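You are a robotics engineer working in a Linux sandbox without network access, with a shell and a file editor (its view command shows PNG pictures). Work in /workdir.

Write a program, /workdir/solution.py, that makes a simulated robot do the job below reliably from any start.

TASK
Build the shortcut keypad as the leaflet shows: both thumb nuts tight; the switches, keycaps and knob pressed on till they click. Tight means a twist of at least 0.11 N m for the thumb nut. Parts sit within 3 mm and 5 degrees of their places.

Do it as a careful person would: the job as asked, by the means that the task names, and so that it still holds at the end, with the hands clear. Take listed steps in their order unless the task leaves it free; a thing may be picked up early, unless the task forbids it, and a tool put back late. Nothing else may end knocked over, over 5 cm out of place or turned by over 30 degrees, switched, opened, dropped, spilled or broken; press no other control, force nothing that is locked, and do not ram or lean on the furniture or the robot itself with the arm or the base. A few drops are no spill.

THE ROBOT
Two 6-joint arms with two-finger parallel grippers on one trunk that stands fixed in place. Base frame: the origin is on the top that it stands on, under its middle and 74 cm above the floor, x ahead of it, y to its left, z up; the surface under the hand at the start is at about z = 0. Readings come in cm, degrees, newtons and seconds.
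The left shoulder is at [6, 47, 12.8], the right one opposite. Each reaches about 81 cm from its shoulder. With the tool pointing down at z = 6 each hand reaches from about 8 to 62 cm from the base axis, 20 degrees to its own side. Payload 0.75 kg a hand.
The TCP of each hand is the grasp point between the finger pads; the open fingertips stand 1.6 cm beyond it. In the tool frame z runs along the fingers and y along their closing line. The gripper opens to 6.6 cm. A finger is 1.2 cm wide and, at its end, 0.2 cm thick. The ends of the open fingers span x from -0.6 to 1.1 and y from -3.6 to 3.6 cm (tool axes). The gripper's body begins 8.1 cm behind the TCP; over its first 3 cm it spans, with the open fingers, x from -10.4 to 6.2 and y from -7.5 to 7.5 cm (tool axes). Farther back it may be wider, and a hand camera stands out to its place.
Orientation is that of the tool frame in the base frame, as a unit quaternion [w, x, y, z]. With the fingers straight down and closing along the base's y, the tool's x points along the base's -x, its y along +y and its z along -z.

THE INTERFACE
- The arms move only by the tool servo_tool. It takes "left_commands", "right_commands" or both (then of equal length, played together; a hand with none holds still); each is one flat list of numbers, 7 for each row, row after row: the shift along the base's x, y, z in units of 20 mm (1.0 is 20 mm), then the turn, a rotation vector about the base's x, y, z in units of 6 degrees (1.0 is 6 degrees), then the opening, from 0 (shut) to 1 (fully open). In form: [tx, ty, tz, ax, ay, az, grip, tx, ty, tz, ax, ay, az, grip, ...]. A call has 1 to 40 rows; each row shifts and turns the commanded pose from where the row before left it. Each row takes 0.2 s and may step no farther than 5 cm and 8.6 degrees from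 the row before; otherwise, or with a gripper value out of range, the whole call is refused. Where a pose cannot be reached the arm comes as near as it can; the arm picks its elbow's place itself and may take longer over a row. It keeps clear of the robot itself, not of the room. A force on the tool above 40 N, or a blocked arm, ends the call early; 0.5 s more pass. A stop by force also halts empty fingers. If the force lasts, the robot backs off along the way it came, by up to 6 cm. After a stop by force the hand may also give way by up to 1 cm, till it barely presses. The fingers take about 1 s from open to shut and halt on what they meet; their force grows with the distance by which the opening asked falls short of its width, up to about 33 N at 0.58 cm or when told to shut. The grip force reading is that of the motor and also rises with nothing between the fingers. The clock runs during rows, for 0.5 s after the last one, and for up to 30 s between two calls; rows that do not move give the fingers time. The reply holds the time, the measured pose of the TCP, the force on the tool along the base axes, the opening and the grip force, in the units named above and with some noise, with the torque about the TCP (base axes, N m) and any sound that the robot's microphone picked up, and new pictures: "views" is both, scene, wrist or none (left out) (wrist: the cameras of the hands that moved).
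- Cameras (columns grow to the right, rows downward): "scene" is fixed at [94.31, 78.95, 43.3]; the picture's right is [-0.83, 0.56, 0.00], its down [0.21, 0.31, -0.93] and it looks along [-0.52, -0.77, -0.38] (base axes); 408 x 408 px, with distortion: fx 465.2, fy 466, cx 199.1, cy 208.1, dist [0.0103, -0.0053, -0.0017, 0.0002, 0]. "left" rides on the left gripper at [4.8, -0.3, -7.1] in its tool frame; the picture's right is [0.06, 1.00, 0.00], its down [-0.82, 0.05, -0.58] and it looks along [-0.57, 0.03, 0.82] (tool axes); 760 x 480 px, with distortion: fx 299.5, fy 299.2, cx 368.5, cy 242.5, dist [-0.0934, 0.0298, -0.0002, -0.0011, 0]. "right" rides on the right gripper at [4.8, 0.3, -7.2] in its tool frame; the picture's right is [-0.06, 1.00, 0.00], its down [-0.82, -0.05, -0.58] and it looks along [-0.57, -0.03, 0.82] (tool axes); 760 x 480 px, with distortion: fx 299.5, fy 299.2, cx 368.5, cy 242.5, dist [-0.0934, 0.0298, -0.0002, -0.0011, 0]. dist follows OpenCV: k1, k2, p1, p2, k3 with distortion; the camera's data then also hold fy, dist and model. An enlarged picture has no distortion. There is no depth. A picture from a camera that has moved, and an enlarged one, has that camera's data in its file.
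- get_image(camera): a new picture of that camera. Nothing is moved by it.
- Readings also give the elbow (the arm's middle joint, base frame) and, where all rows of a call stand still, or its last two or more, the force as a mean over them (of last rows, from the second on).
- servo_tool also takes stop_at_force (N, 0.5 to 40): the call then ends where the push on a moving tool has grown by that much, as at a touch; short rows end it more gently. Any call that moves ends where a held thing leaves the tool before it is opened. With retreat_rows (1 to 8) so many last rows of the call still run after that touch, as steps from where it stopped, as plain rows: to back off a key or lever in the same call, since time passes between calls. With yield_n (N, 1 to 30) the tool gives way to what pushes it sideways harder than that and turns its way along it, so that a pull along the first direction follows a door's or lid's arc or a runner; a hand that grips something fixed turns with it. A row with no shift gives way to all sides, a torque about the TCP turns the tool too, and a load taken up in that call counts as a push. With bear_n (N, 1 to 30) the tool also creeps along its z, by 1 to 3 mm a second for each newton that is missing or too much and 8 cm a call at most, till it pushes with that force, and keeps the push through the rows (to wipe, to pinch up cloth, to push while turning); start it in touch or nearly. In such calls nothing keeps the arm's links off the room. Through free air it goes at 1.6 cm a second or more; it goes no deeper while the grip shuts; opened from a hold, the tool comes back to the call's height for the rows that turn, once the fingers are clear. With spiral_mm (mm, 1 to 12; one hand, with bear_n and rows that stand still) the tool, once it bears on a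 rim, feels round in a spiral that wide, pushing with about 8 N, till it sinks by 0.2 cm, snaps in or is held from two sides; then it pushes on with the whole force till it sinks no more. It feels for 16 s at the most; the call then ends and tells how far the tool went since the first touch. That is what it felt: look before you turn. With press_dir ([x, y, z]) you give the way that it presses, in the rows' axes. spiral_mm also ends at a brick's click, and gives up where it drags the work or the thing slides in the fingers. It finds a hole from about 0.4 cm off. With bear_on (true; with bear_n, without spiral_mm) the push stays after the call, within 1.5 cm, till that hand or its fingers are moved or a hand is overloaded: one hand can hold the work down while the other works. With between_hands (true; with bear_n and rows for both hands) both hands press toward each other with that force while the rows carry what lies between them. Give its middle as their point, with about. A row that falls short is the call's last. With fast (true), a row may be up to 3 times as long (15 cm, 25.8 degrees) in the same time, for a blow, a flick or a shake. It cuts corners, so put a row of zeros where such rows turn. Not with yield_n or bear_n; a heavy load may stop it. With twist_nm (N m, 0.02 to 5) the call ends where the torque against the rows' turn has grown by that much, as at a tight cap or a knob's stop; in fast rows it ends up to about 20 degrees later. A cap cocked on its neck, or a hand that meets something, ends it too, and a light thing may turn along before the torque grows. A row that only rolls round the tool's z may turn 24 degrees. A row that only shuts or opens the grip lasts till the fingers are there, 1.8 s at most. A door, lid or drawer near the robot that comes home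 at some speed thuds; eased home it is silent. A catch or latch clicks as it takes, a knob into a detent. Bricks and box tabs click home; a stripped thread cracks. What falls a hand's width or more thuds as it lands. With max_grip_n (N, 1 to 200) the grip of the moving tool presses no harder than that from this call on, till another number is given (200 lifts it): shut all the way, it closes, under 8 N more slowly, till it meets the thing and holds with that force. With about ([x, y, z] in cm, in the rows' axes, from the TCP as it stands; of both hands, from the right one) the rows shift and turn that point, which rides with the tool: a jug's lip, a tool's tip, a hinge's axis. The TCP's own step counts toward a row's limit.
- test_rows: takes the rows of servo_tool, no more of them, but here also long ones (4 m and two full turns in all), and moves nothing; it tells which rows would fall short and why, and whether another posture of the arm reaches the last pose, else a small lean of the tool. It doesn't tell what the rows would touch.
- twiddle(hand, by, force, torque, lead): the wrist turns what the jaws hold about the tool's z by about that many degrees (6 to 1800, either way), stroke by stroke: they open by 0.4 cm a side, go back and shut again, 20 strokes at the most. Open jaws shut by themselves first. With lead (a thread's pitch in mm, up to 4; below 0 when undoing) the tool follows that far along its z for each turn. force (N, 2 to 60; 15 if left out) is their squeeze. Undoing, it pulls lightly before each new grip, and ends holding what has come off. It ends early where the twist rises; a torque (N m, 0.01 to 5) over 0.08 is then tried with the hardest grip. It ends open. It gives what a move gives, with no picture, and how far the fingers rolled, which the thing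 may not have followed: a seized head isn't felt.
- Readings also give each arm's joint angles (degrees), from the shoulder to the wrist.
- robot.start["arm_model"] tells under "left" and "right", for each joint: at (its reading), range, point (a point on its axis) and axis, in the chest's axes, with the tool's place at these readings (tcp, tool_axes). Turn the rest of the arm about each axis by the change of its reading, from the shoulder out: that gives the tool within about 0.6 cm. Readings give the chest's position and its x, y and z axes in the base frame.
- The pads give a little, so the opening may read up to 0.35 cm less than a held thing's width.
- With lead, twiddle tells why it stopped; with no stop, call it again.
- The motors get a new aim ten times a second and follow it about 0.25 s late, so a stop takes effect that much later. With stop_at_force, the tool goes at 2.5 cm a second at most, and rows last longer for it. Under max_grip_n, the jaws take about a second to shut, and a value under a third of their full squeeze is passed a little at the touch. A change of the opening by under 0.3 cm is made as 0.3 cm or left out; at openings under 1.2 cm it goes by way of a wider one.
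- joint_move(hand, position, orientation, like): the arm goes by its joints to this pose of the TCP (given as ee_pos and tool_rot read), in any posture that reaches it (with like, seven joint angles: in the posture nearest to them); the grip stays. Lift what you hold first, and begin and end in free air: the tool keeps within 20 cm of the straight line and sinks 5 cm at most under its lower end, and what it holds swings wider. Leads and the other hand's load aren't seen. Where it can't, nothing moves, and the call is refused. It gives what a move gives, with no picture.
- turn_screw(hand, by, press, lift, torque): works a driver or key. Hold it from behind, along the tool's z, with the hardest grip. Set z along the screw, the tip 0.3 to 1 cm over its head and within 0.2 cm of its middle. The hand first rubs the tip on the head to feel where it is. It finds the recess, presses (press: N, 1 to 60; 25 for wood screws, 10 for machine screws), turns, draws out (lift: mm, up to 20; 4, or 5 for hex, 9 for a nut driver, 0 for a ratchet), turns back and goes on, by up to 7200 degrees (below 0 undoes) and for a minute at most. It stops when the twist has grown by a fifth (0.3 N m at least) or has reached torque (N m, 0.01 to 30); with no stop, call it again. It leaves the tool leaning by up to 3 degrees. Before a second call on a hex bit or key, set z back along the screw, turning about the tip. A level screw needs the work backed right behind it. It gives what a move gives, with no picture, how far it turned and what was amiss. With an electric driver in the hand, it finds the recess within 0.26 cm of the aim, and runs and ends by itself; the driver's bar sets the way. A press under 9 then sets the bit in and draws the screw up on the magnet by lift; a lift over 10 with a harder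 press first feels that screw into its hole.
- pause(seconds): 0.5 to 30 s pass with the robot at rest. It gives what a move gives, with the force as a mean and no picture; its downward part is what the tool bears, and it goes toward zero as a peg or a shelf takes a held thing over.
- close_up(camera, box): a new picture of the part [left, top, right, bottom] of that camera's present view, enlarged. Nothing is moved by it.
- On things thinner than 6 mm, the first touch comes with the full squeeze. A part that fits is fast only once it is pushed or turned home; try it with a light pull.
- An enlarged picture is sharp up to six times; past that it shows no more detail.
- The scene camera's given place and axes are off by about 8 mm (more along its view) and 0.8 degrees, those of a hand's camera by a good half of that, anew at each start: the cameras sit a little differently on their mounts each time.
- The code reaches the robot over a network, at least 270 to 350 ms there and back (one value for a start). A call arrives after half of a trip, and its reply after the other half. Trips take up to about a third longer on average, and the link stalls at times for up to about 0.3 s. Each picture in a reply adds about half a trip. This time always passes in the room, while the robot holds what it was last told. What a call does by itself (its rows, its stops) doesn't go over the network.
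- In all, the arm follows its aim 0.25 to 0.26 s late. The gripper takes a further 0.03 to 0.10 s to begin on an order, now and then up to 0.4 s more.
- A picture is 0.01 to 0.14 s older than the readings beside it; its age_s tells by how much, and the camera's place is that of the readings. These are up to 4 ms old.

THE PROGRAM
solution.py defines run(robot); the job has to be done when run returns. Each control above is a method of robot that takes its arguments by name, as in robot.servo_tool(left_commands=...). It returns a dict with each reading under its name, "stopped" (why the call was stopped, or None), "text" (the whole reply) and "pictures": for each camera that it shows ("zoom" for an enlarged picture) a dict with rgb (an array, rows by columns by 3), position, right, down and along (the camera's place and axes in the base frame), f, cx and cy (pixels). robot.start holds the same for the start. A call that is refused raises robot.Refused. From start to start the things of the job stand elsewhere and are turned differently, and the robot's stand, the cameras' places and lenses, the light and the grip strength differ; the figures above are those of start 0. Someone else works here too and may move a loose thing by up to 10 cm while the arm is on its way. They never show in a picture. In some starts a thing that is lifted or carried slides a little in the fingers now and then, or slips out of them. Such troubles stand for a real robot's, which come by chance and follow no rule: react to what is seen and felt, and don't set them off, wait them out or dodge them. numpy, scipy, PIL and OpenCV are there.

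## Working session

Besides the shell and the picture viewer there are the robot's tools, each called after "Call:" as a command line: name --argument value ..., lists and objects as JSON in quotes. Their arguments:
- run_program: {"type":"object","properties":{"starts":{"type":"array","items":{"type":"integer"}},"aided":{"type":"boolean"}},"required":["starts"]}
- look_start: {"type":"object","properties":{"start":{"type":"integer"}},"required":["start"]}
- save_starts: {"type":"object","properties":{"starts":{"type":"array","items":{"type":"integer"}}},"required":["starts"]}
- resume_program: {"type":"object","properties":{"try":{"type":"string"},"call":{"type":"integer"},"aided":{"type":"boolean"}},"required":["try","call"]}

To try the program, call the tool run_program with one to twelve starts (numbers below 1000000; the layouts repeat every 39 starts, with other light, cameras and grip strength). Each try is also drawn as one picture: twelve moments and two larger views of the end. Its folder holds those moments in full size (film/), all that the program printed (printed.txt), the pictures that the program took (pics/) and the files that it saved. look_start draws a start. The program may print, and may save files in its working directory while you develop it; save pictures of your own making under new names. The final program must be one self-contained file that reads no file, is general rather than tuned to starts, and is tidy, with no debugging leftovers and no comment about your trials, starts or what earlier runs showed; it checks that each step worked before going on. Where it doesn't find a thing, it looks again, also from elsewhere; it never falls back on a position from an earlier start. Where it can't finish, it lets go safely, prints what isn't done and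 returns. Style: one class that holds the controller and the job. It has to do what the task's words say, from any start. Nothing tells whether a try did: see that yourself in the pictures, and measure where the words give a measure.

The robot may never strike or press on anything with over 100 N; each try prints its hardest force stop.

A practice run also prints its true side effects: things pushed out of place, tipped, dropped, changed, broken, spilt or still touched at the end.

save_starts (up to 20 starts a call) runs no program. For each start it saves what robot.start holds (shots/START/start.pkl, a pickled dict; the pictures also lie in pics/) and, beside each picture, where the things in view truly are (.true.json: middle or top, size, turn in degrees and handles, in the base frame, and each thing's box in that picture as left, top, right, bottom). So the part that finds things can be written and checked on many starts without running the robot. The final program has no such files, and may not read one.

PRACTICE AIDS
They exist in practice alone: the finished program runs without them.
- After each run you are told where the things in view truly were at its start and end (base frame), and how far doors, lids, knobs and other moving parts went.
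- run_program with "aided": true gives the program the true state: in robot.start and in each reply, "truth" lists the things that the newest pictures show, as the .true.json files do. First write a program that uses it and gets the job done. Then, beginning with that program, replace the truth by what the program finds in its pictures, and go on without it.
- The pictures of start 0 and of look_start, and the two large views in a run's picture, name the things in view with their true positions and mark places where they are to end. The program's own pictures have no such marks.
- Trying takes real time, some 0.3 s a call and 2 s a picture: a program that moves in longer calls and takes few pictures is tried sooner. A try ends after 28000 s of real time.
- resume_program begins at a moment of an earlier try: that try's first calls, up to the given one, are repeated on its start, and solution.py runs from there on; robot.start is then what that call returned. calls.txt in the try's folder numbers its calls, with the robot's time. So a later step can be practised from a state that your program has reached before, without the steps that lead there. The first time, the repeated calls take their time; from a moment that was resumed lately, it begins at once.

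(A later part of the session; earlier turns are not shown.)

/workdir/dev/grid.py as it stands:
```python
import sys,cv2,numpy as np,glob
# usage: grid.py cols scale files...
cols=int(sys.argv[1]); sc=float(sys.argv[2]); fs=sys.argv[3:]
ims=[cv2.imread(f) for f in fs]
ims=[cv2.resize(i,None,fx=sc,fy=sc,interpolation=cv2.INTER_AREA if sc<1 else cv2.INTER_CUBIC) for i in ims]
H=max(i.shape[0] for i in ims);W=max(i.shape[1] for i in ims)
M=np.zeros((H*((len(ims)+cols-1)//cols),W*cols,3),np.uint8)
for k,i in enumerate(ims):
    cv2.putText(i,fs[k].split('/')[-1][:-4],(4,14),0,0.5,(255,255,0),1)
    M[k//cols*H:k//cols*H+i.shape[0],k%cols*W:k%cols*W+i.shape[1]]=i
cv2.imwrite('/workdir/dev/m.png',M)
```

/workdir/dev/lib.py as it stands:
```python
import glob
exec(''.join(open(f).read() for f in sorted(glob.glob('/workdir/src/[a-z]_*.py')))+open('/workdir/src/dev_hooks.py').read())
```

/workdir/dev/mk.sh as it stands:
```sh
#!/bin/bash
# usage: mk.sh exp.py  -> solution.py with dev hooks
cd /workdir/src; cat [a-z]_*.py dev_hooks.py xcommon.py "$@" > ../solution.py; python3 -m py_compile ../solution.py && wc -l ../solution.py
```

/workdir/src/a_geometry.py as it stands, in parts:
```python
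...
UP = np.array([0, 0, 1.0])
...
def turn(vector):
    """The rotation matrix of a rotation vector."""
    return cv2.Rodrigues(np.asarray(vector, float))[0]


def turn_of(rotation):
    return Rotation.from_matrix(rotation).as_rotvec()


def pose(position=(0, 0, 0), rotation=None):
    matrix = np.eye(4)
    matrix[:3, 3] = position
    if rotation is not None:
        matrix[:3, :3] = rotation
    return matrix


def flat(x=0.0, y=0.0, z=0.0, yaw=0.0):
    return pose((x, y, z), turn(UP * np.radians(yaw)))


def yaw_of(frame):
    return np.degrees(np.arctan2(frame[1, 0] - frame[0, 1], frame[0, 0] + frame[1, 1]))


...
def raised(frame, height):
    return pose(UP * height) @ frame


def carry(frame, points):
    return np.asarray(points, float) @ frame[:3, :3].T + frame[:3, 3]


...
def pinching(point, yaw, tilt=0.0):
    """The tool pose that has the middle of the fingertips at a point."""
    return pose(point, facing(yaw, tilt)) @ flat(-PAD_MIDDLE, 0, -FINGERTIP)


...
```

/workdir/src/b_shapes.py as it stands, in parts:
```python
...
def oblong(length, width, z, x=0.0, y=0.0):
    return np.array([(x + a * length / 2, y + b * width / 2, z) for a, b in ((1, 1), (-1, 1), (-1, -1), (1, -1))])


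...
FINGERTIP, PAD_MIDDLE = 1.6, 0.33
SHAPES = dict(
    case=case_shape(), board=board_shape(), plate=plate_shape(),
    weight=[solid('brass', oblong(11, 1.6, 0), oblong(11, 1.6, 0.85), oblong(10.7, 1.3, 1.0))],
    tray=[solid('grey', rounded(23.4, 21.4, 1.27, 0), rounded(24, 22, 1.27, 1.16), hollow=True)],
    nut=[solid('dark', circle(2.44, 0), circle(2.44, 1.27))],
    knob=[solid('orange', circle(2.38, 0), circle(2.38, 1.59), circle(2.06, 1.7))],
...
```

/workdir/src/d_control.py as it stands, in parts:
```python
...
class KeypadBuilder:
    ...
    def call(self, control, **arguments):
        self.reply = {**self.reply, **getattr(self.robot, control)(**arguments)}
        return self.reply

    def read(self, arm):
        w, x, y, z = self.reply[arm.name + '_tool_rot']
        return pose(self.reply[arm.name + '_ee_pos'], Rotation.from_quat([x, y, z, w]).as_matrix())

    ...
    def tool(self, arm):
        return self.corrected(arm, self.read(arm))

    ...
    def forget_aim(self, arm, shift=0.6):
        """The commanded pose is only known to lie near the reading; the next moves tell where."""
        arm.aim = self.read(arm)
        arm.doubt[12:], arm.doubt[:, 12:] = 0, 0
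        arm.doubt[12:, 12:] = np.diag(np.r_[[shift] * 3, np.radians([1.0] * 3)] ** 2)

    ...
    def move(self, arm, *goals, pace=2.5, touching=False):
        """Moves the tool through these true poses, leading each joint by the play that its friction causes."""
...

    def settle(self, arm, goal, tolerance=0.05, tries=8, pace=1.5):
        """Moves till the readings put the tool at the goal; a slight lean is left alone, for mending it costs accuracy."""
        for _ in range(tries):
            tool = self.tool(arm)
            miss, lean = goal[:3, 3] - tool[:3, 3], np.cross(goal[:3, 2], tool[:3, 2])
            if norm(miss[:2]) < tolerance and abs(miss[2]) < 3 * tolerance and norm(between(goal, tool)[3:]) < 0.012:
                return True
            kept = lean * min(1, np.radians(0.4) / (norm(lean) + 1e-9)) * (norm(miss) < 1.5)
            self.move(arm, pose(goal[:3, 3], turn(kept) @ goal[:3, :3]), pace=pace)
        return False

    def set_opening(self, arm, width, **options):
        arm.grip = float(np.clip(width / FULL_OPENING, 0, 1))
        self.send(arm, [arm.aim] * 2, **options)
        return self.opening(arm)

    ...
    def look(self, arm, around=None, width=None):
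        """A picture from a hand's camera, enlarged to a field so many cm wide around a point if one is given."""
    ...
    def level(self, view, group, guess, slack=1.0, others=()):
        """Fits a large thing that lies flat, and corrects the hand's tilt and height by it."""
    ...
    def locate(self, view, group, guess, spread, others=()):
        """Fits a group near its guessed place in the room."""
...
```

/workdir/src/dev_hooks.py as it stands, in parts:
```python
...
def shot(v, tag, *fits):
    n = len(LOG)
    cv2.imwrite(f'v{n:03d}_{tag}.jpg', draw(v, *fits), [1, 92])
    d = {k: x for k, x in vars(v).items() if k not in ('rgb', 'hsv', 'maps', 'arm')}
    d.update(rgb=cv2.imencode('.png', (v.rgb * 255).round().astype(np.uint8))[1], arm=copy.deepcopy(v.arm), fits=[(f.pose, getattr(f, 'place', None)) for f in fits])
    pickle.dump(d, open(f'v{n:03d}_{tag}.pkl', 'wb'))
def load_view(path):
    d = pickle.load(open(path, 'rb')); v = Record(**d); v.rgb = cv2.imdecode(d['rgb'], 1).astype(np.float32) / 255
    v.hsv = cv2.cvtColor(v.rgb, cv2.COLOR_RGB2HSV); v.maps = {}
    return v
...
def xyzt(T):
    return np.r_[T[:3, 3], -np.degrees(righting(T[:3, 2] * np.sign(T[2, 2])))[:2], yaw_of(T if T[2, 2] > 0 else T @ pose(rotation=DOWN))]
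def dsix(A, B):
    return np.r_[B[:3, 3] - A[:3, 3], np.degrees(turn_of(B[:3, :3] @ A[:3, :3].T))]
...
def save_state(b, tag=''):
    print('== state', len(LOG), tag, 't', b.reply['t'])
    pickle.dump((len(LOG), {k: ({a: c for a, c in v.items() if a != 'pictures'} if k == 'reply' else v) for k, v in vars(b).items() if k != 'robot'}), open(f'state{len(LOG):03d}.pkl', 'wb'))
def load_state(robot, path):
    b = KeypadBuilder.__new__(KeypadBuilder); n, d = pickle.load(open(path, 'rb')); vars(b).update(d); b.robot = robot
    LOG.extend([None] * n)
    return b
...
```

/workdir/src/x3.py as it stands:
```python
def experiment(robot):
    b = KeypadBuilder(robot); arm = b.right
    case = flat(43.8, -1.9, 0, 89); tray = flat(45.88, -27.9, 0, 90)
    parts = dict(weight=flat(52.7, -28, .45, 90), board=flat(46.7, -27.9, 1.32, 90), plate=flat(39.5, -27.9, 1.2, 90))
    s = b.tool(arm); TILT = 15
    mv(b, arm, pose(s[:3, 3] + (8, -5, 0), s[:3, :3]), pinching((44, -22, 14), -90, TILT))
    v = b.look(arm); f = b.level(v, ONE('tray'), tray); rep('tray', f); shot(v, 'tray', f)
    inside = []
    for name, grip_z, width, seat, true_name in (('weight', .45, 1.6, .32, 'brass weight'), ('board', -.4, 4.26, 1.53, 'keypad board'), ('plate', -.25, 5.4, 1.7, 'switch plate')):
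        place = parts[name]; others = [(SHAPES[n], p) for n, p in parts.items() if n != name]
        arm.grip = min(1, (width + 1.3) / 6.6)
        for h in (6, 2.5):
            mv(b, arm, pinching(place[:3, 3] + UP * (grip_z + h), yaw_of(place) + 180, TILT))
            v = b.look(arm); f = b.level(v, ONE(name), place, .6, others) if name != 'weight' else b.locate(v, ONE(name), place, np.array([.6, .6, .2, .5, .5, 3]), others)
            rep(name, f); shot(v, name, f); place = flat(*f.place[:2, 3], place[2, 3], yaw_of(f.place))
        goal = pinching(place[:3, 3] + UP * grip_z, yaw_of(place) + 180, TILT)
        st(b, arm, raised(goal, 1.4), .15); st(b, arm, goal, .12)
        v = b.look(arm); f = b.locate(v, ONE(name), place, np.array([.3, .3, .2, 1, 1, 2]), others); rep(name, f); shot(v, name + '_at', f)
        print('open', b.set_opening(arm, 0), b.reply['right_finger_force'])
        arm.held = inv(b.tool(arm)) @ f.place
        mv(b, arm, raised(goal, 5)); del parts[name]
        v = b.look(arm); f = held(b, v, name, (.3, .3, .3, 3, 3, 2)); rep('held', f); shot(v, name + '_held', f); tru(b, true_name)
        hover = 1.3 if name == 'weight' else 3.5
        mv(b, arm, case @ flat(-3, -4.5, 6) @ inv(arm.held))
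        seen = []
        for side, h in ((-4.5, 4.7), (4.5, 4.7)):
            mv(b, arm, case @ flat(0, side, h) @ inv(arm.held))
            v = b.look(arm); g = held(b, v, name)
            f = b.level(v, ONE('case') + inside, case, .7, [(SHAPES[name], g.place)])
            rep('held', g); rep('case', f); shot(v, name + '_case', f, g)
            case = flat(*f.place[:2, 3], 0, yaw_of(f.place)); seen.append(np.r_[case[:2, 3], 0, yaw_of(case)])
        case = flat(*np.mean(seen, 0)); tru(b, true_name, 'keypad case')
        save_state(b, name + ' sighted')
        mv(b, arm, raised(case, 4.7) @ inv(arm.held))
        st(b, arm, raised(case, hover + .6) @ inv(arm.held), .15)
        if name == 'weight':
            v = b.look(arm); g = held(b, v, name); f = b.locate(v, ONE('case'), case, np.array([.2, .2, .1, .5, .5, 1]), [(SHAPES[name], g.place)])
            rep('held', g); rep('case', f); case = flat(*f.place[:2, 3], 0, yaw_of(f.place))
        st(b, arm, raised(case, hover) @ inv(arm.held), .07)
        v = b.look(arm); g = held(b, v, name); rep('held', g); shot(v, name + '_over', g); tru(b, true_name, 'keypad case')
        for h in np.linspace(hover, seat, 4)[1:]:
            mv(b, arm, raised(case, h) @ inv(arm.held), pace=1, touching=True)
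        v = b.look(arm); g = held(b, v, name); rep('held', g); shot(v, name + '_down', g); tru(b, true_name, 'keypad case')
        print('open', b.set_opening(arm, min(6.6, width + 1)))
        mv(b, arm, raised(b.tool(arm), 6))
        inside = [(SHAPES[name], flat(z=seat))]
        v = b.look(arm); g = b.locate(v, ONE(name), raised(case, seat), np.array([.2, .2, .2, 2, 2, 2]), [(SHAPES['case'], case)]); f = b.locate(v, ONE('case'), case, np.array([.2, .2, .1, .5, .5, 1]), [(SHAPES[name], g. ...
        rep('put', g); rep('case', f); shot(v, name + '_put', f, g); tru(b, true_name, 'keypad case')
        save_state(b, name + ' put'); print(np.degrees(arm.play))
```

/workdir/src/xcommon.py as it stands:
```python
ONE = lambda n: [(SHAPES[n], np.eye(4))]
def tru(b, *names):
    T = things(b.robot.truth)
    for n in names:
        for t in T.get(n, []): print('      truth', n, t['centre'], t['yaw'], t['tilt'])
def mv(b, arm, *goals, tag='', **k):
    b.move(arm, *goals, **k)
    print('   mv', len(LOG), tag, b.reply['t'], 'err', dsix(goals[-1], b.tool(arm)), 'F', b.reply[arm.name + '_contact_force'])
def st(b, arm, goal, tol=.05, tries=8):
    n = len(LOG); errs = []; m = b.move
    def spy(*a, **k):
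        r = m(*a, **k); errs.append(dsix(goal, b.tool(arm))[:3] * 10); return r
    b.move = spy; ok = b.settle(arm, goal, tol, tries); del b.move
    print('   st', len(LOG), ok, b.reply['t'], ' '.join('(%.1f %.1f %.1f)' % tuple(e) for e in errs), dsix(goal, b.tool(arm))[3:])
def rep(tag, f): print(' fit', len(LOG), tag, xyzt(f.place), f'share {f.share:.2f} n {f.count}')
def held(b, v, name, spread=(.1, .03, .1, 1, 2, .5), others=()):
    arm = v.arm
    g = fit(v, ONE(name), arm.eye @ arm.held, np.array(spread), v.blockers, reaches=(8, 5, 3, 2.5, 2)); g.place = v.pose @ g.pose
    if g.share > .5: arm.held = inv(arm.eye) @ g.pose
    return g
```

```bash
cd /workdir/runs/011_start1; ls *.jpg | tr '\n' ' '; python3 - <<'E'
import cv2,numpy as np
o=[]
for f,box in (('v011_weight_at',(280,0,480,400)),('v025_weight_over',(280,0,480,400)),('v029_weight_down',(280,0,480,400)),('v032_weight_put',(280,0,480,400))):
    im=cv2.imread(f+'.jpg')[box[1]:box[3],box[0]+20:box[2]-30];o.append(cv2.resize(im,None,fx=2.5,fy=2.5,interpolation=cv2.INTER_CUBIC))
cv2.imwrite('/workdir/dev/m.png',np.hstack(o))
E
```

```text
v002_tray.jpg v004_weight.jpg v006_weight.jpg v011_weight_at.jpg v014_weight_held.jpg v017_weight_case.jpg v019_weight_case.jpg v025_weight_over.jpg v029_weight_down.jpg v032_weight_put.jpg v034_board.jpg v036_board.jpg v040_board_at.jpg v043_board_held.jpg v046_board_case.jpg v048_board_case.jpg v052_board_over.jpg v056_board_down.jpg v059_board_put.jpg v061_plate.jpg v063_plate.jpg v067_plate_at.jpg v070_plate_held.jpg v073_plate_case.jpg v075_plate_case.jpg v081_plate_over.jpg v085_plate_down.jpg v088_plate_put.jpg 
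```

View /workdir/dev/m.png

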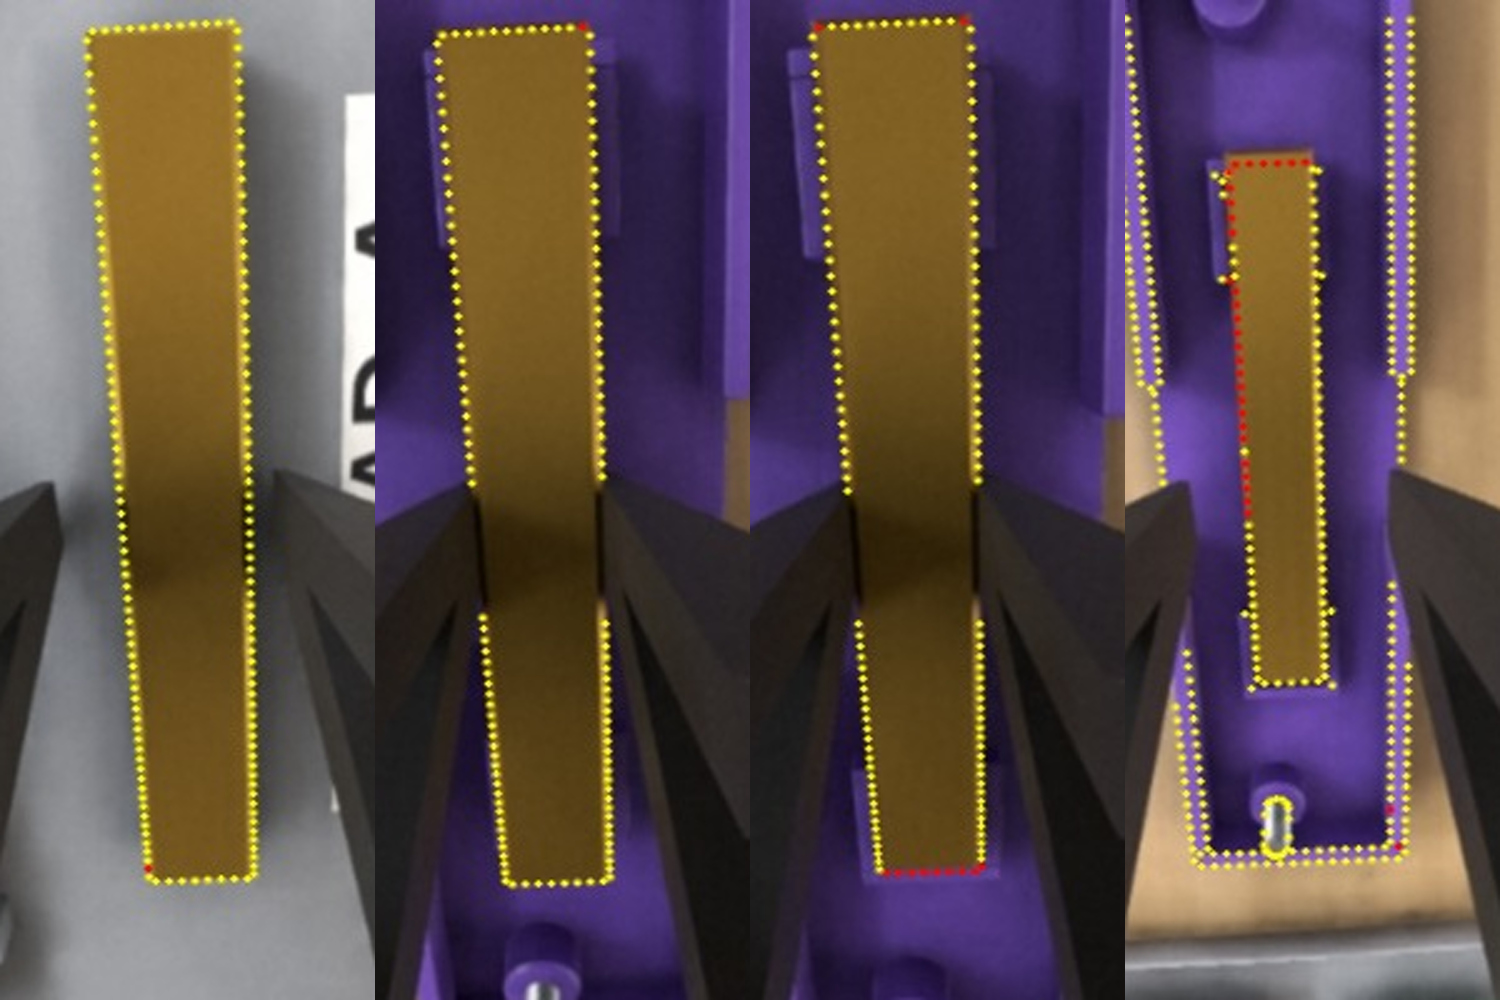

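```bash
cd /workdir; sed -n '1,3p;17,21p' runs/011_start1/calls.txt | cut -c1-200; cat > src/x6.py <<'E'
def spiral(b, arm, mm, n, rows=3):
    r = b.call('servo_tool', **{arm.name + '_commands': [0, 0, 0, 0, 0, 0, arm.grip] * rows}, bear_n=n, spiral_mm=mm, press_dir=[0, 0, -1])
    print('   spiral', r['t'], xyzt(b.tool(arm)), r[arm.name + '_contact_force']); b.forget_aim(arm)
def experiment(robot):
    b = load_state(robot, '/workdir/runs/011_start1/state019.pkl'); arm = b.right; name = 'weight'; true_name = 'brass weight'
    case = flat(43.73, -2.08, 0, 89.6)
    mv(b, arm, raised(case, 4.7) @ inv(arm.held))
    for off in ((.15, .15, 0), (-.2, 0, 0), (0, -.15, 0), (0, 0, 1.2)):
        st(b, arm, raised(case, 2) @ inv(arm.held), .15)
        v = b.look(arm); g = held(b, v, name); f = b.level(v, ONE('case'), case, .5, [(SHAPES[name], g.place)])
        rep('held', g); rep('case', f); case = flat(*f.place[:2, 3], 0, yaw_of(f.place))
        st(b, arm, case @ flat(off[0], off[1], 1.1, off[2]) @ inv(arm.held), .07)
        v = b.look(arm); g = held(b, v, name); rep('held', g); tru(b, true_name, 'keypad case')
        spiral(b, arm, 3, 8)
        v = b.look(arm); g = held(b, v, name, (.1, .03, .1, 1, 4, .5)); f = b.locate(v, ONE('case'), case, np.array([.2, .2, .1, .5, .5, 1]), [(SHAPES[name], g.place)])
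        rep('held', g); rep('case', f); shot(v, name + '_down', g, f); tru(b, true_name, 'keypad case')
        mv(b, arm, raised(b.tool(arm), 2.5))
E
dev/mk.sh x6.py
```

```text
1 6.1 s servo_tool
2 6.5 s get_image
3 9.9 s servo_tool
17 34.7 s get_image
18 38.0 s servo_tool
19 38.3 s get_image
20 41.4 s servo_tool
21 43.9 s servo_tool
692 ../solution.py
```

Call:
resume_program --try "011_start1" --call 19 --aided true

```text
start 1: the program ran to its end; ended at 175 s after 41 calls; force stops 0; side effects: macro weight is still touched; picture: runs/012_start1/film.png
truly, at the start (base frame, cm): keypad case middle [43.8, -1.9, 1.6], turned 89.0 degrees; brass weight middle [52.7, -28.0, 0.9], turned 90.0 degrees; keypad board middle [46.7, -27.9, 2.0], turned 90.0 degrees; switch plate middle [39.5, -27.9, 1.5], turned 90.0 degrees; thumb nut middle [53.6, 17.3, 1.1], turned 93.0 degrees; thumb nut middle [53.2, 23.8, 1.1], turned 93.0 degrees; key switch middle [47.7, 16.4, 1.2], turned 93.0 degrees; key switch middle [47.4, 21.4, 1.2], turned 93.0 degrees; key switch middle [47.1, 26.4, 1.2], turned 93.0 degrees; key switch middle [46.8, 31.4, 1.2], turned 93.0 degrees; red keycap middle [41.3, 26.1, 1.0], turned 93.0 degrees; yellow keycap middle [41.9, 16.1, 1.0], turned 93.0 degrees; green keycap middle [41.0, 31.0, 1.0], turned 93.0 degrees; blue keycap middle [41.6, 21.1, 1.0], turned 93.0 degrees; volume knob middle [52.8, 30.8, 1.3], turned 93.0 degrees; leaflet middle [16.0, 0.8, 13.3], turned 90.0 degrees
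truly, at the end (base frame, cm): keypad case middle [44.0, -1.8, 1.6], turned 88.0 degrees; brass weight middle [44.3, -1.9, 3.1], turned 90.0 degrees; keypad board middle [46.8, -27.9, 2.0], turned 90.0 degrees; switch plate middle [39.6, -27.9, 1.5], turned 90.0 degrees; thumb nut middle [53.6, 17.3, 1.1], turned 93.0 degrees; thumb nut middle [53.2, 23.8, 1.1], turned 93.0 degrees; key switch middle [47.7, 16.4, 1.2], turned 93.0 degrees; key switch middle [47.4, 21.4, 1.2], turned 93.0 degrees; key switch middle [47.1, 26.4, 1.2], turned 93.0 degrees; key switch middle [46.8, 31.4, 1.2], turned 93.0 degrees; red keycap middle [41.3, 26.1, 1.0], turned 93.0 degrees; yellow keycap middle [41.9, 16.1, 1.0], turned 93.0 degrees; green keycap middle [41.0, 31.0, 1.0], turned 93.0 degrees; blue keycap middle [41.6, 21.1, 1.0], turned 93.0 degrees; volume knob middle [52.8, 30.8, 1.3], turned 93.0 degrees; keypad board tray middle [46.0, -27.9, 0.7], turned 90.0 degrees
89.94] share 0.99 n 134
      truth brass weight [43.9, -1.7, 1.6] 89.0 1
      truth keypad case [44.0, -1.7, 1.6] 88.0 0
   ! 39 servo_tool 106.8 None {'the right tool went since the first touch': [-0.39, -0.3, -0.38]}
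   spiral 106.8 [ 43.81  -2.7    2.01  17.22  -2.07 -89.11] [-13.7, -11.0, 10.3]
 fit 40 held [43.76 -2.05  0.62  0.84 -1.35 90.26] share 0.91 n 126
 fit 40 case [43.73 -2.   -0.   -0.05  0.16 90.05] share 1.00 n 260
      truth brass weight [43.8, -1.8, 1.2] 89.0 2
      truth keypad case [43.8, -1.8, 1.6] 89.0 0
   mv 41  109.9 err [ 0.2  -0.28 -1.3  -0.64  0.08 -0.57] F [3.0, 2.0, -2.1]
   st 44 True 116.1 (3.6 -1.4 0.7) (2.9 -0.9 0.5) (1.0 -0.8 -1.0) [-0.   -0.33 -0.31]
 fit 45 held [43.95 -1.95  1.93 -0.2  -0.1  89.56] share 0.97 n 134
 fit 45 case [43.86 -2.02  0.   -0.    0.   89.65] share 1.00 n 243
   st 46 True 119.0 (-0.7 0.1 0.3) [-0.09 -0.17 -0.32]
 fit 47 held [43.84 -1.99  1.15 -0.18 -0.06 89.41] share 0.98 n 135
      truth brass weight [43.9, -1.7, 1.7] 88.0 1
      truth keypad case [43.9, -1.9, 1.6] 88.0 0
   ! 48 servo_tool 138.3 None {'the right tool went since the first touch': [-0.5, -0.56, -0.35]}
   spiral 138.3 [ 43.74  -2.82   1.98  18.12  -1.68 -89.91] [-12.0, -10.9, 12.4]
 fit 49 held [43.68 -2.13  0.64  1.73 -0.66 89.73] share 0.89 n 124
 fit 49 case [43.63 -2.11 -0.03  0.02  0.11 89.73] share 0.99 n 261
      truth brass weight [43.7, -1.9, 1.2] 88.0 2
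      truth keypad case [43.7, -1.9, 1.6] 88.0 0
   mv 50  141.3 err [ 0.45 -0.24 -1.16 -0.23 -0.1  -0.02] F [6.9, 7.1, -1.0]
   st 53 True 147.7 (3.8 -3.5 -1.0) (3.3 1.4 4.9) (-0.4 0.9 -0.3) [ 0.03 -0.25 -0.18]
 fit 54 held [43.7  -1.83  2.04 -0.26 -0.35 89.54] share 1.00 n 145
 fit 54 case [43.83 -2.1   0.    0.    0.   89.75] share 1.00 n 252
   st 56 True 152.6 (-0.9 1.2 0.1) (0.2 -0.6 -0.2) [-0.09 -0.27 -0.01]
 fit 57 held [43.76 -2.17  1.06 -0.26 -0.2  90.92] share 0.99 n 140
      truth brass weight [43.8, -1.9, 1.6] 90.0 1
      truth keypad case [43.9, -1.9, 1.6] 88.0 0
   ! 58 servo_tool 171.7 None {'the right tool went since the first touch': [-0.15, -0.27, -0.27]}
   spiral 171.7 [ 44.05  -2.76   2.04  17.9   -1.54 -87.86] [-12.5, -13.2, 8.5]
 fit 59 held [43.96 -2.08  0.77 -2.34 -1.31 92.1 ] share 0.95 n 139
 fit 59 case [43.81 -1.98  0.01  0.04  0.12 90.5 ] share 0.99 n 259
      truth brass weight [44.0, -1.8, 1.3] 91.0 4
      truth keypad case [43.9, -1.8, 1.6] 89.0 0
   mv 60  174.8 err [ 0.24 -0.07 -0.8  -0.06 -0.12 -0.76] F [7.3, 7.2, -0.7]
```

```bash
cd /workdir; sed 's/  */ /g' runs/012_start1/printed.txt | head -22; cd runs/012_start1; python3 ../../dev/grid.py 2 0.85 v0*down.jpg
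```

```text
 mv 20 41.0 err [-0.26 -0.04 0.18 -0.09 0.06 0.26] F [-6.9, -7.0, -4.9]
 st 22 True 45.4 (-1.9 -0.5 -3.8) (0.3 0.1 -1.3) [-0.42 -0.05 -0.16]
 fit 23 held [43.65 -2.11 1.86 0.07 0.16 89.44] share 0.96 n 128
 fit 23 case [43.78 -2.15 0. 0. 0. 89.82] share 1.00 n 255
 st 28 True 56.7 (0.3 2.2 1.7) (1.2 0.5 -0.9) (-1.1 0.6 -0.5) (0.8 1.1 -0.7) (0.4 -0.2 1.0) [-0.01 -0.05 -0.04]
 fit 29 held [43.59 -1.97 1.25 0.62 0.01 89.77] share 0.99 n 133
 truth brass weight [43.6, -1.7, 1.8] 88.0 1
 truth keypad case [43.8, -1.9, 1.6] 89.0 0
 ! 30 servo_tool 75.8 None {'the right tool went since the first touch': [-0.12, -0.2, -0.38]}
 spiral 75.8 [ 43.81 -2.43 2.03 15.93 -2.02 -89.78] [-8.9, -6.9, 5.0]
 fit 31 held [43.76 -1.81 0.57 1.13 -1.29 89.61] share 0.99 n 135
 fit 31 case [43.77 -1.79 -0.04 0.26 0.24 89.73] share 0.93 n 247
 truth brass weight [43.8, -1.6, 1.2] 88.0 2
 truth keypad case [43.8, -1.5, 1.6] 88.0 0
 mv 32 78.8 err [ 0.5 -0.44 -0.81 -0.55 0.05 0.01] F [6.9, 8.9, -1.2]
 st 35 True 85.1 (3.6 -3.2 -0.2) (-0.5 -2.0 -1.4) (-0.4 0.7 0.0) [-0.11 -0.3 0.04]
 fit 36 held [43.67 -2.01 2.06 0.14 -0.19 89.92] share 0.98 n 132
 fit 36 case [43.98 -1.87 0. 0. 0. 89.79] share 1.00 n 266
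 st 37 True 87.9 (0.1 -0.1 0.1) [ 0.39 -0.21 0.1 ]
 fit 38 held [43.9 -2.01 1.09 0.24 -0.16 89.94] share 0.99 n 134
 truth brass weight [43.9, -1.7, 1.6] 89.0 1
 truth keypad case [44.0, -1.7, 1.6] 88.0 0
```

View /workdir/dev/m.png

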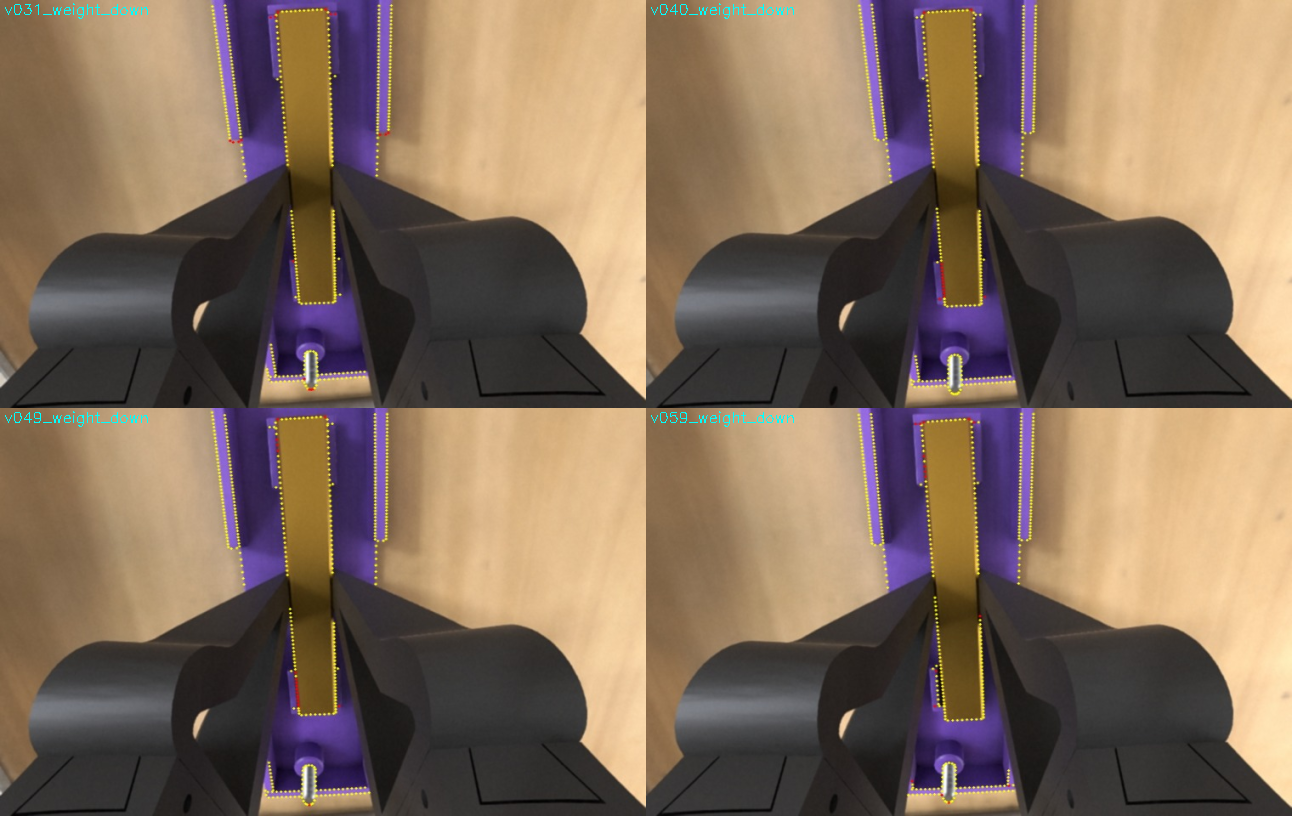

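```bash
cd /workdir/dev; cat ba.py | head -50; cat t6.py | head -40
```

```text
from eng import *
from scipy.optimize import least_squares
from scipy.sparse import lil_matrix
def ba(model,p,free,obs,iters=4,spread=np.array([2,2,2,5,5,5.]),psig=None,out=None):
    """model(p)->[(shape,pose)] ; obs: list of dict(v,T (world in cam),others)"""
    for it in range(iters):
        G=model(p)
        for o in obs:
            o['f']=fit(o['v'],G,o['T'],spread,o['others'],search=o.get('search',40) if it==0 else 0,reaches=(20,12,8,5,3) if it==0 else (8,5,4) if it<iters-2 else (4,3)); o['T']=o['f'].pose
        use=[o for o in obs if o['f'].samples is not None and o['f'].share>.3]
        offs=np.cumsum([0]+[len(pc.points) for sh,_ in G for pc in sh]); base=np.cumsum([0]+[len(sh) for sh,_ in G])
        for o in use:
            s=o['f'].samples;m=s.trust>0;k=offs[base[s.owner[m]]+s.ids[m,0].astype(int)]
            o['c']=(k+s.ids[m,1].astype(int),k+s.ids[m,2].astype(int),s.ids[m,3:4],s.goal[m],s.normal[m])
        x=np.r_[[p[k] for k in free],np.zeros(6*len(use))];n=len(free);x00=x.copy()
        def verts(xs):
            FAST[0]=1;G=model({**p,**dict(zip(free,xs))});FAST[0]=0
            return np.vstack([carry(T,pc.points) for sh,T in G for pc in sh])
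        def r1(o,V,d):
            a,b,t,g,nn=o['c'];return ((project(o['v'],carry(step(o['T'],d),V[a]*(1-t)+V[b]*t))-g)*nn).sum(1)
        for gn in range(6):
            V=verts(x[:n]);Vs=[verts(x[:n]+e*1e-4) for e in np.eye(n)]
            H=np.diag(np.r_[np.full(n,1/.3**2),np.tile([1,1,1,100,100,100],len(use))]);g=H@(x-x00);R=[]
            for i,o in enumerate(use):
                d=x[n+6*i:][:6];r=r1(o,V,d);R.append(r)
                J=np.array([(r1(o,W,d)-r)/1e-4 for W in Vs]+[(r1(o,V,d+e*1e-5)-r)/1e-5 for e in np.eye(6)]).T
                w=1/(1+(r/(1.5 if it<iters-2 else .6))**2);ix=np.r_[:n,n+6*i:n+6*i+6]
                H[np.ix_(ix,ix)]+=J.T*w@J;g[ix]+=J.T@(w*r)
            x-=np.linalg.solve(H,g)
        p={**p,**dict(zip(free,x[:n]))}
        for i,o in enumerate(use): o['T']=step(o['T'],x[n+6*i:][:6])
        print('it',it,len(use),'med',np.median(np.abs(np.concatenate(R))).round(3),'share',np.round([o['f'].share for o in obs],2))
    sg=np.sqrt(np.diag(inv(H)))
    print(', '.join('%s=%.3f(%.3f)'%(k,p[k],s) for k,s in zip(free,sg)))
    return p
L=pickle.load(open('../runs/005_start1/log.pkl','rb'))
MT={}
for h,i in(('right',85),('left',119)):
    l=L[i];v=view(l['pic']);MT[h]=calib(v,inv(v.pose)@tool_pose(l,h),6.6).pose
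def mk(idx,W):
    return [dict(v=(v:=view(L[i]['pic'])),T=MT[L[i]['hand']]@inv(tool_pose(L[i],L[i]['hand']))@W,others=jaws(MT[L[i]['hand']],6.6),i=i,search=40 if L[i]['tag']!='zoom' else 100) for i in idx]
def report(obs,W):
    out=[]
    for o in obs:
        l=L[o['i']];h=l['hand'];Tt=W@inv(o['T'])@MT[h];Tr=o['v'].pose@inv(inv(tool_pose(L[85 if h=='right' else 119],h))@view(L[85 if h=='right' else 119]['pic']).pose)
        print(o['i'],l['tag'],'%.2f'%o['f'].share,Tr[:3,3].round(1),'dp',(Tt[:3,3]-Tr[:3,3]).round(2),'dr',Rotation.from_matrix(Tt[:3,:3]@Tr[:3,:3].T).as_rotvec(degrees=True).round(2))
        out.append((h,l['tag'],Tr,Tt,l['cmd'],o['f'].share))
    return out
def show(obs,ks,cols=2,sc=1): 
    ims=[cv2.resize(draw(obs[k]['v'],obs[k]['f']),(int(760*sc),int(480*sc))) for k in ks]
from ba import *
def block(paint,x0,x1,y0,y1,z0,z1,**k): return solid(paint,oblong(x1-x0,y1-y0,z0,(x0+x1)/2,(y0+y1)/2),oblong(x1-x0,y1-y0,z1,(x0+x1)/2,(y0+y1)/2),**k)
def model(P):
    p=Record(**P);a,b=20.38/2,p.w/2
    c=[block('purple',-a,a,-b,b,p.z0,p.fz)]
    for s in(-1,1):
        c+=[block('purple',s*a,s*(a-p.t),-b,b,p.z0,p.h,creases=True)]
        for u in(-1,1):
            c+=[block('purple',s*p.n,s*(a-p.t),u*b,u*(b-p.t),p.z0,p.h,creases=True),block('purple',s*p.px0,s*p.px1,u*p.py,u*(p.py+p.pt),p.fz,p.ph,creases=True)]
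        c+=[block('purple',s*p.px1,s*(p.px1+p.pt),-p.py-p.pt,p.py+p.pt,p.fz,p.ph,creases=True)]
        c+=[solid('purple',circle(p.pd,p.fz,s*p.hx,p.hy,12),circle(p.pd,p.pz,s*p.hx,p.hy,12),creases=False),mark('purple',circle(p.pd,p.pz,s*p.hx,p.hy,12))]
        c[-1].creases=True
        c+=[solid('grey',circle(p.sd,p.pz,s*p.hx,p.hy,12),circle(p.sd,p.sz0,s*p.hx,p.hy,12),circle(p.td,p.sz,s*p.hx,p.hy,12))]
    return [(c,np.eye(4))]
P=dict(w=5.38,z0=0.03,fz=.3,t=.3,h=1.8,n=1.5,px0=3.7,px1=5.6,py=.9,pt=.25,ph=.7,pd=1.2,pz=1.4,hx=8.6,hy=.5,sd=.6,sz0=3.0,td=.35,sz=3.2)
W=flat(43.8,-1.9,0,89)
obs=mk([65,67,69,71,72,74,76,78,80,81,83,134,136,137,57,60],W)
for o in obs:
    if L[o['i']]['tag']=='zoom': o['T']=None
G=model(P)
prev=None
for o in obs:
    if o['T'] is not None:
        o['T']=fit(o['v'],G,o['T'],np.array([2,2,2,4,4,4.]),o['others'],search=50,reaches=(25,20,12,8,5,3)).pose;prev=o['T']
    else: o['T']=prev
    o['search']=10
obs=obs[:-2]
P=ba(model,P,[k for k in P if k!='z0'],obs,iters=6)
report(obs,W)
show(obs,[1,4,9,13])
```

```bash
cd /workdir/dev; python3 - <<'E'
from lib import *
o=[]
for f,box in (('../runs/011_start1/v017_weight_case.pkl',(100,0,330,260)),('../runs/011_start1/v019_weight_case.pkl',(400,0,630,260))):
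    v=load_view(f);im=(np.clip(v.rgb[box[1]:box[3],box[0]:box[2],::-1]*1.5,0,1)*255).astype(np.uint8);o.append(cv2.resize(im,None,fx=3.3,fy=3.3,interpolation=cv2.INTER_CUBIC))
cv2.imwrite('m.png',np.hstack(o))
E
```

```text
(no output)
```

View /workdir/dev/m.png

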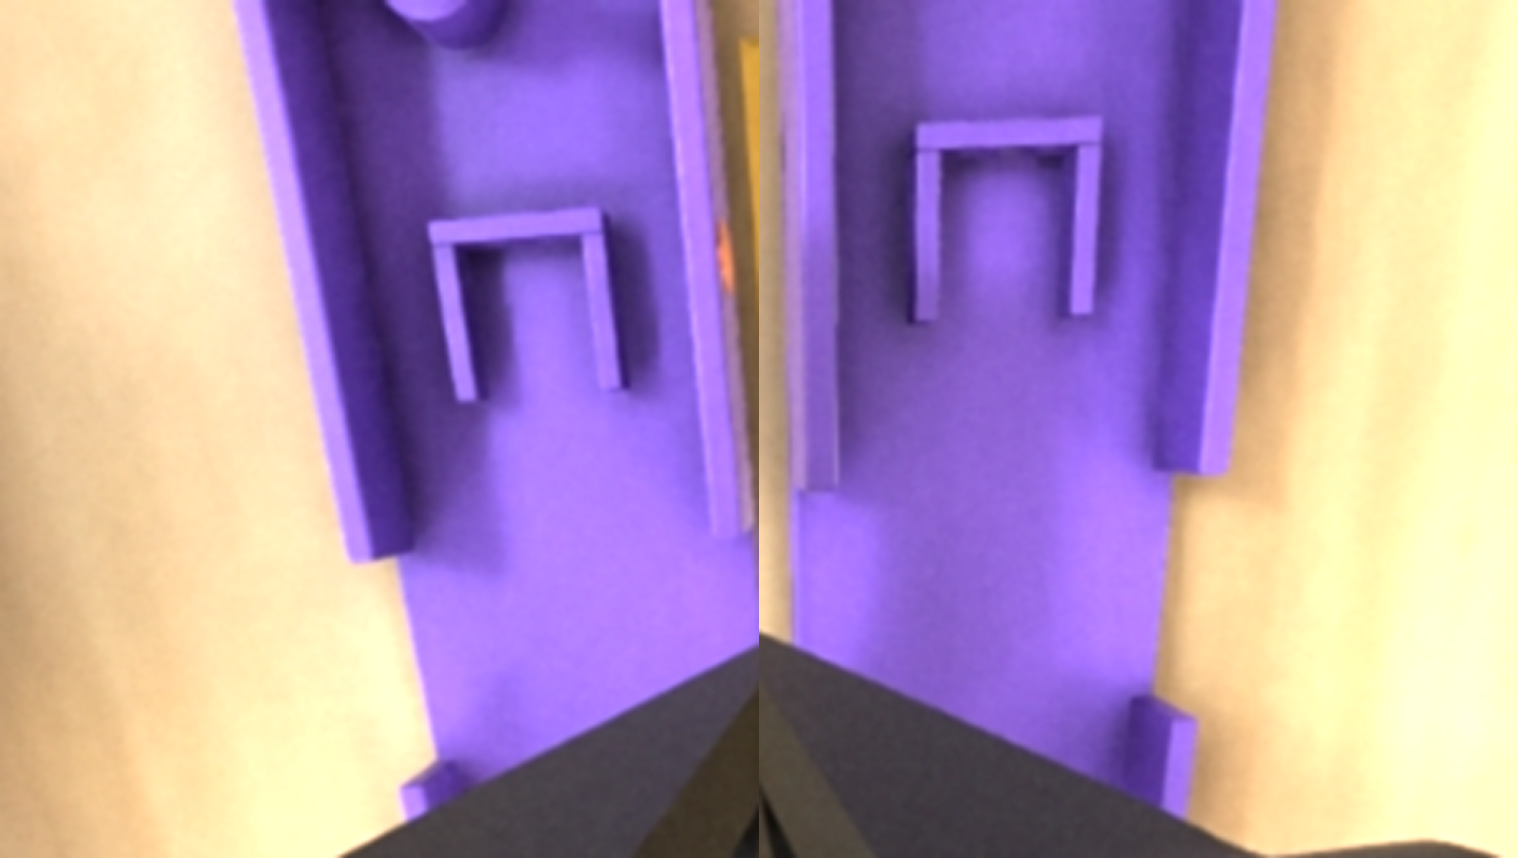

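```bash
cd /workdir
python3 - <<'E'
p='src/d_control.py'; s=open(p).read()
a=s.index("    def settle(self"); b=s.index("    def set_opening(")
s=s[:a]+'''    def settle(self, arm, goal, tolerance=0.1, tries=6, span=1.0, height=0.15):
        """Moves till the readings put the tool, and what reaches span from it, at the goal.

        The arm scatters by about half a millimetre, so a fine tolerance is met by trying again.
        """
        for attempt in range(tries + 1):
            tool = self.tool(arm)
            miss = goal[:3, :3].T @ (carry(tool, UP * FINGERTIP) - carry(goal, UP * FINGERTIP))
            twist = turn_of(tool[:3, :3] @ goal[:3, :3].T)
            shift = goal[:3, :3] @ miss
            if np.hypot(norm(shift[:2]), 1.5 * span * twist[2]) < tolerance and abs(shift[2]) < height and norm(twist) < 0.02:
                return True
            if attempt < tries:
                kept = twist * (1, 1, 0) * min(1, 0.007 / (norm(twist[:2]) + 1e-9)) * (norm(shift) < 1.5)
                self.move(arm, pose(goal[:3, 3], turn(kept) @ goal[:3, :3]), pace=1.5)
        return False

'''+s[b:]
open(p,'w').write(s)
p='src/b_shapes.py'; s=open(p).read()
s=s.replace("oblong(11, 1.6, 0.85), oblong(10.7, 1.3, 1.0)","oblong(11, 1.6, 0.92), oblong(10.84, 1.44, 1.0)")
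open(p,'w').write(s)
p='src/xcommon.py'; s=open(p).read()
s=s.replace("tol=.05, tries=8)","tol=.05, tries=8, **kk)").replace("b.settle(arm, goal, tol, tries)","b.settle(arm, goal, tol, tries, **kk)").replace("dsix(goal, b.tool(arm))[:3] * 10)","dsix(goal, b.tool(arm))[[0, 1, 2, 5]] * [10, 10, 10, 1])").replace("'(%.1f %.1f %.1f)'","'(%.1f %.1f %.1f %.1f)'")
s+='''def tour(b, arm, case, group, tag, spots):
    for x, y, z, yaw, tilt in spots:
        b.move(arm, pinching(carry(case, (x, y, z)), yaw_of(case) + yaw, tilt))
        v = b.look(arm); f = b.level(v, group, case, .7); rep(tag, f); shot(v, tag, f)
'''
open(p,'w').write(s)
p='src/x3.py'; s=open(p).read()
s=s.replace("1.6, .32,","1.6, .5,").replace("hover = 1.3 if name == 'weight' else 3.5","hover = 1.3 if name == 'weight' else 3.6")
s=s.replace("flat(-3, -4.5, 6)","flat(-3, -4.5, 7)").replace("((-4.5, 4.7), (4.5, 4.7))","((-5, 5.5), (5, 5.5))").replace("raised(case, 4.7) @","raised(case, 5.5) @")
s=s.replace("st(b, arm, raised(case, hover + .6) @ inv(arm.held), .15)","st(b, arm, raised(case, hover + .7) @ inv(arm.held), .2, height=.4)")
s=s.replace("f = b.locate(v, ONE('case'), case, np.array([.2, .2, .1, .5, .5, 1]), [(SHAPES[name], g.place)])\n            rep('held', g); rep('case', f); case","f = b.level(v, ONE('case'), case, .3, [(SHAPES[name], g.place)]); g.place = v.pose @ g.pose\n            shot(v, 'weight_near', f, g); rep('held', g); rep('case', f); case")
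s=s.replace("st(b, arm, raised(case, hover) @ inv(arm.held), .07)","st(b, arm, raised(case, hover) @ inv(arm.held), .045 if name == 'weight' else .08, 25, span=5.5 if name == 'weight' else 8.6)")
s=s.replace("np.linspace(hover, seat, 4)[1:]:","np.linspace(hover, seat, 4)[1:] if name != 'weight' else []:")
s=s.replace("        save_state(b, name + ' put')","        tour(b, arm, case, ONE('case') + inside, name + '_tour', [(-3, -4, 5, 180, 15), (0, 4, 5, 180, 20), (-5, 0, 5, 180, 5)])\n        save_state(b, name + ' put')")
open(p,'w').write(s)
E
dev/mk.sh x3.py
```

```text
735 ../solution.py
```

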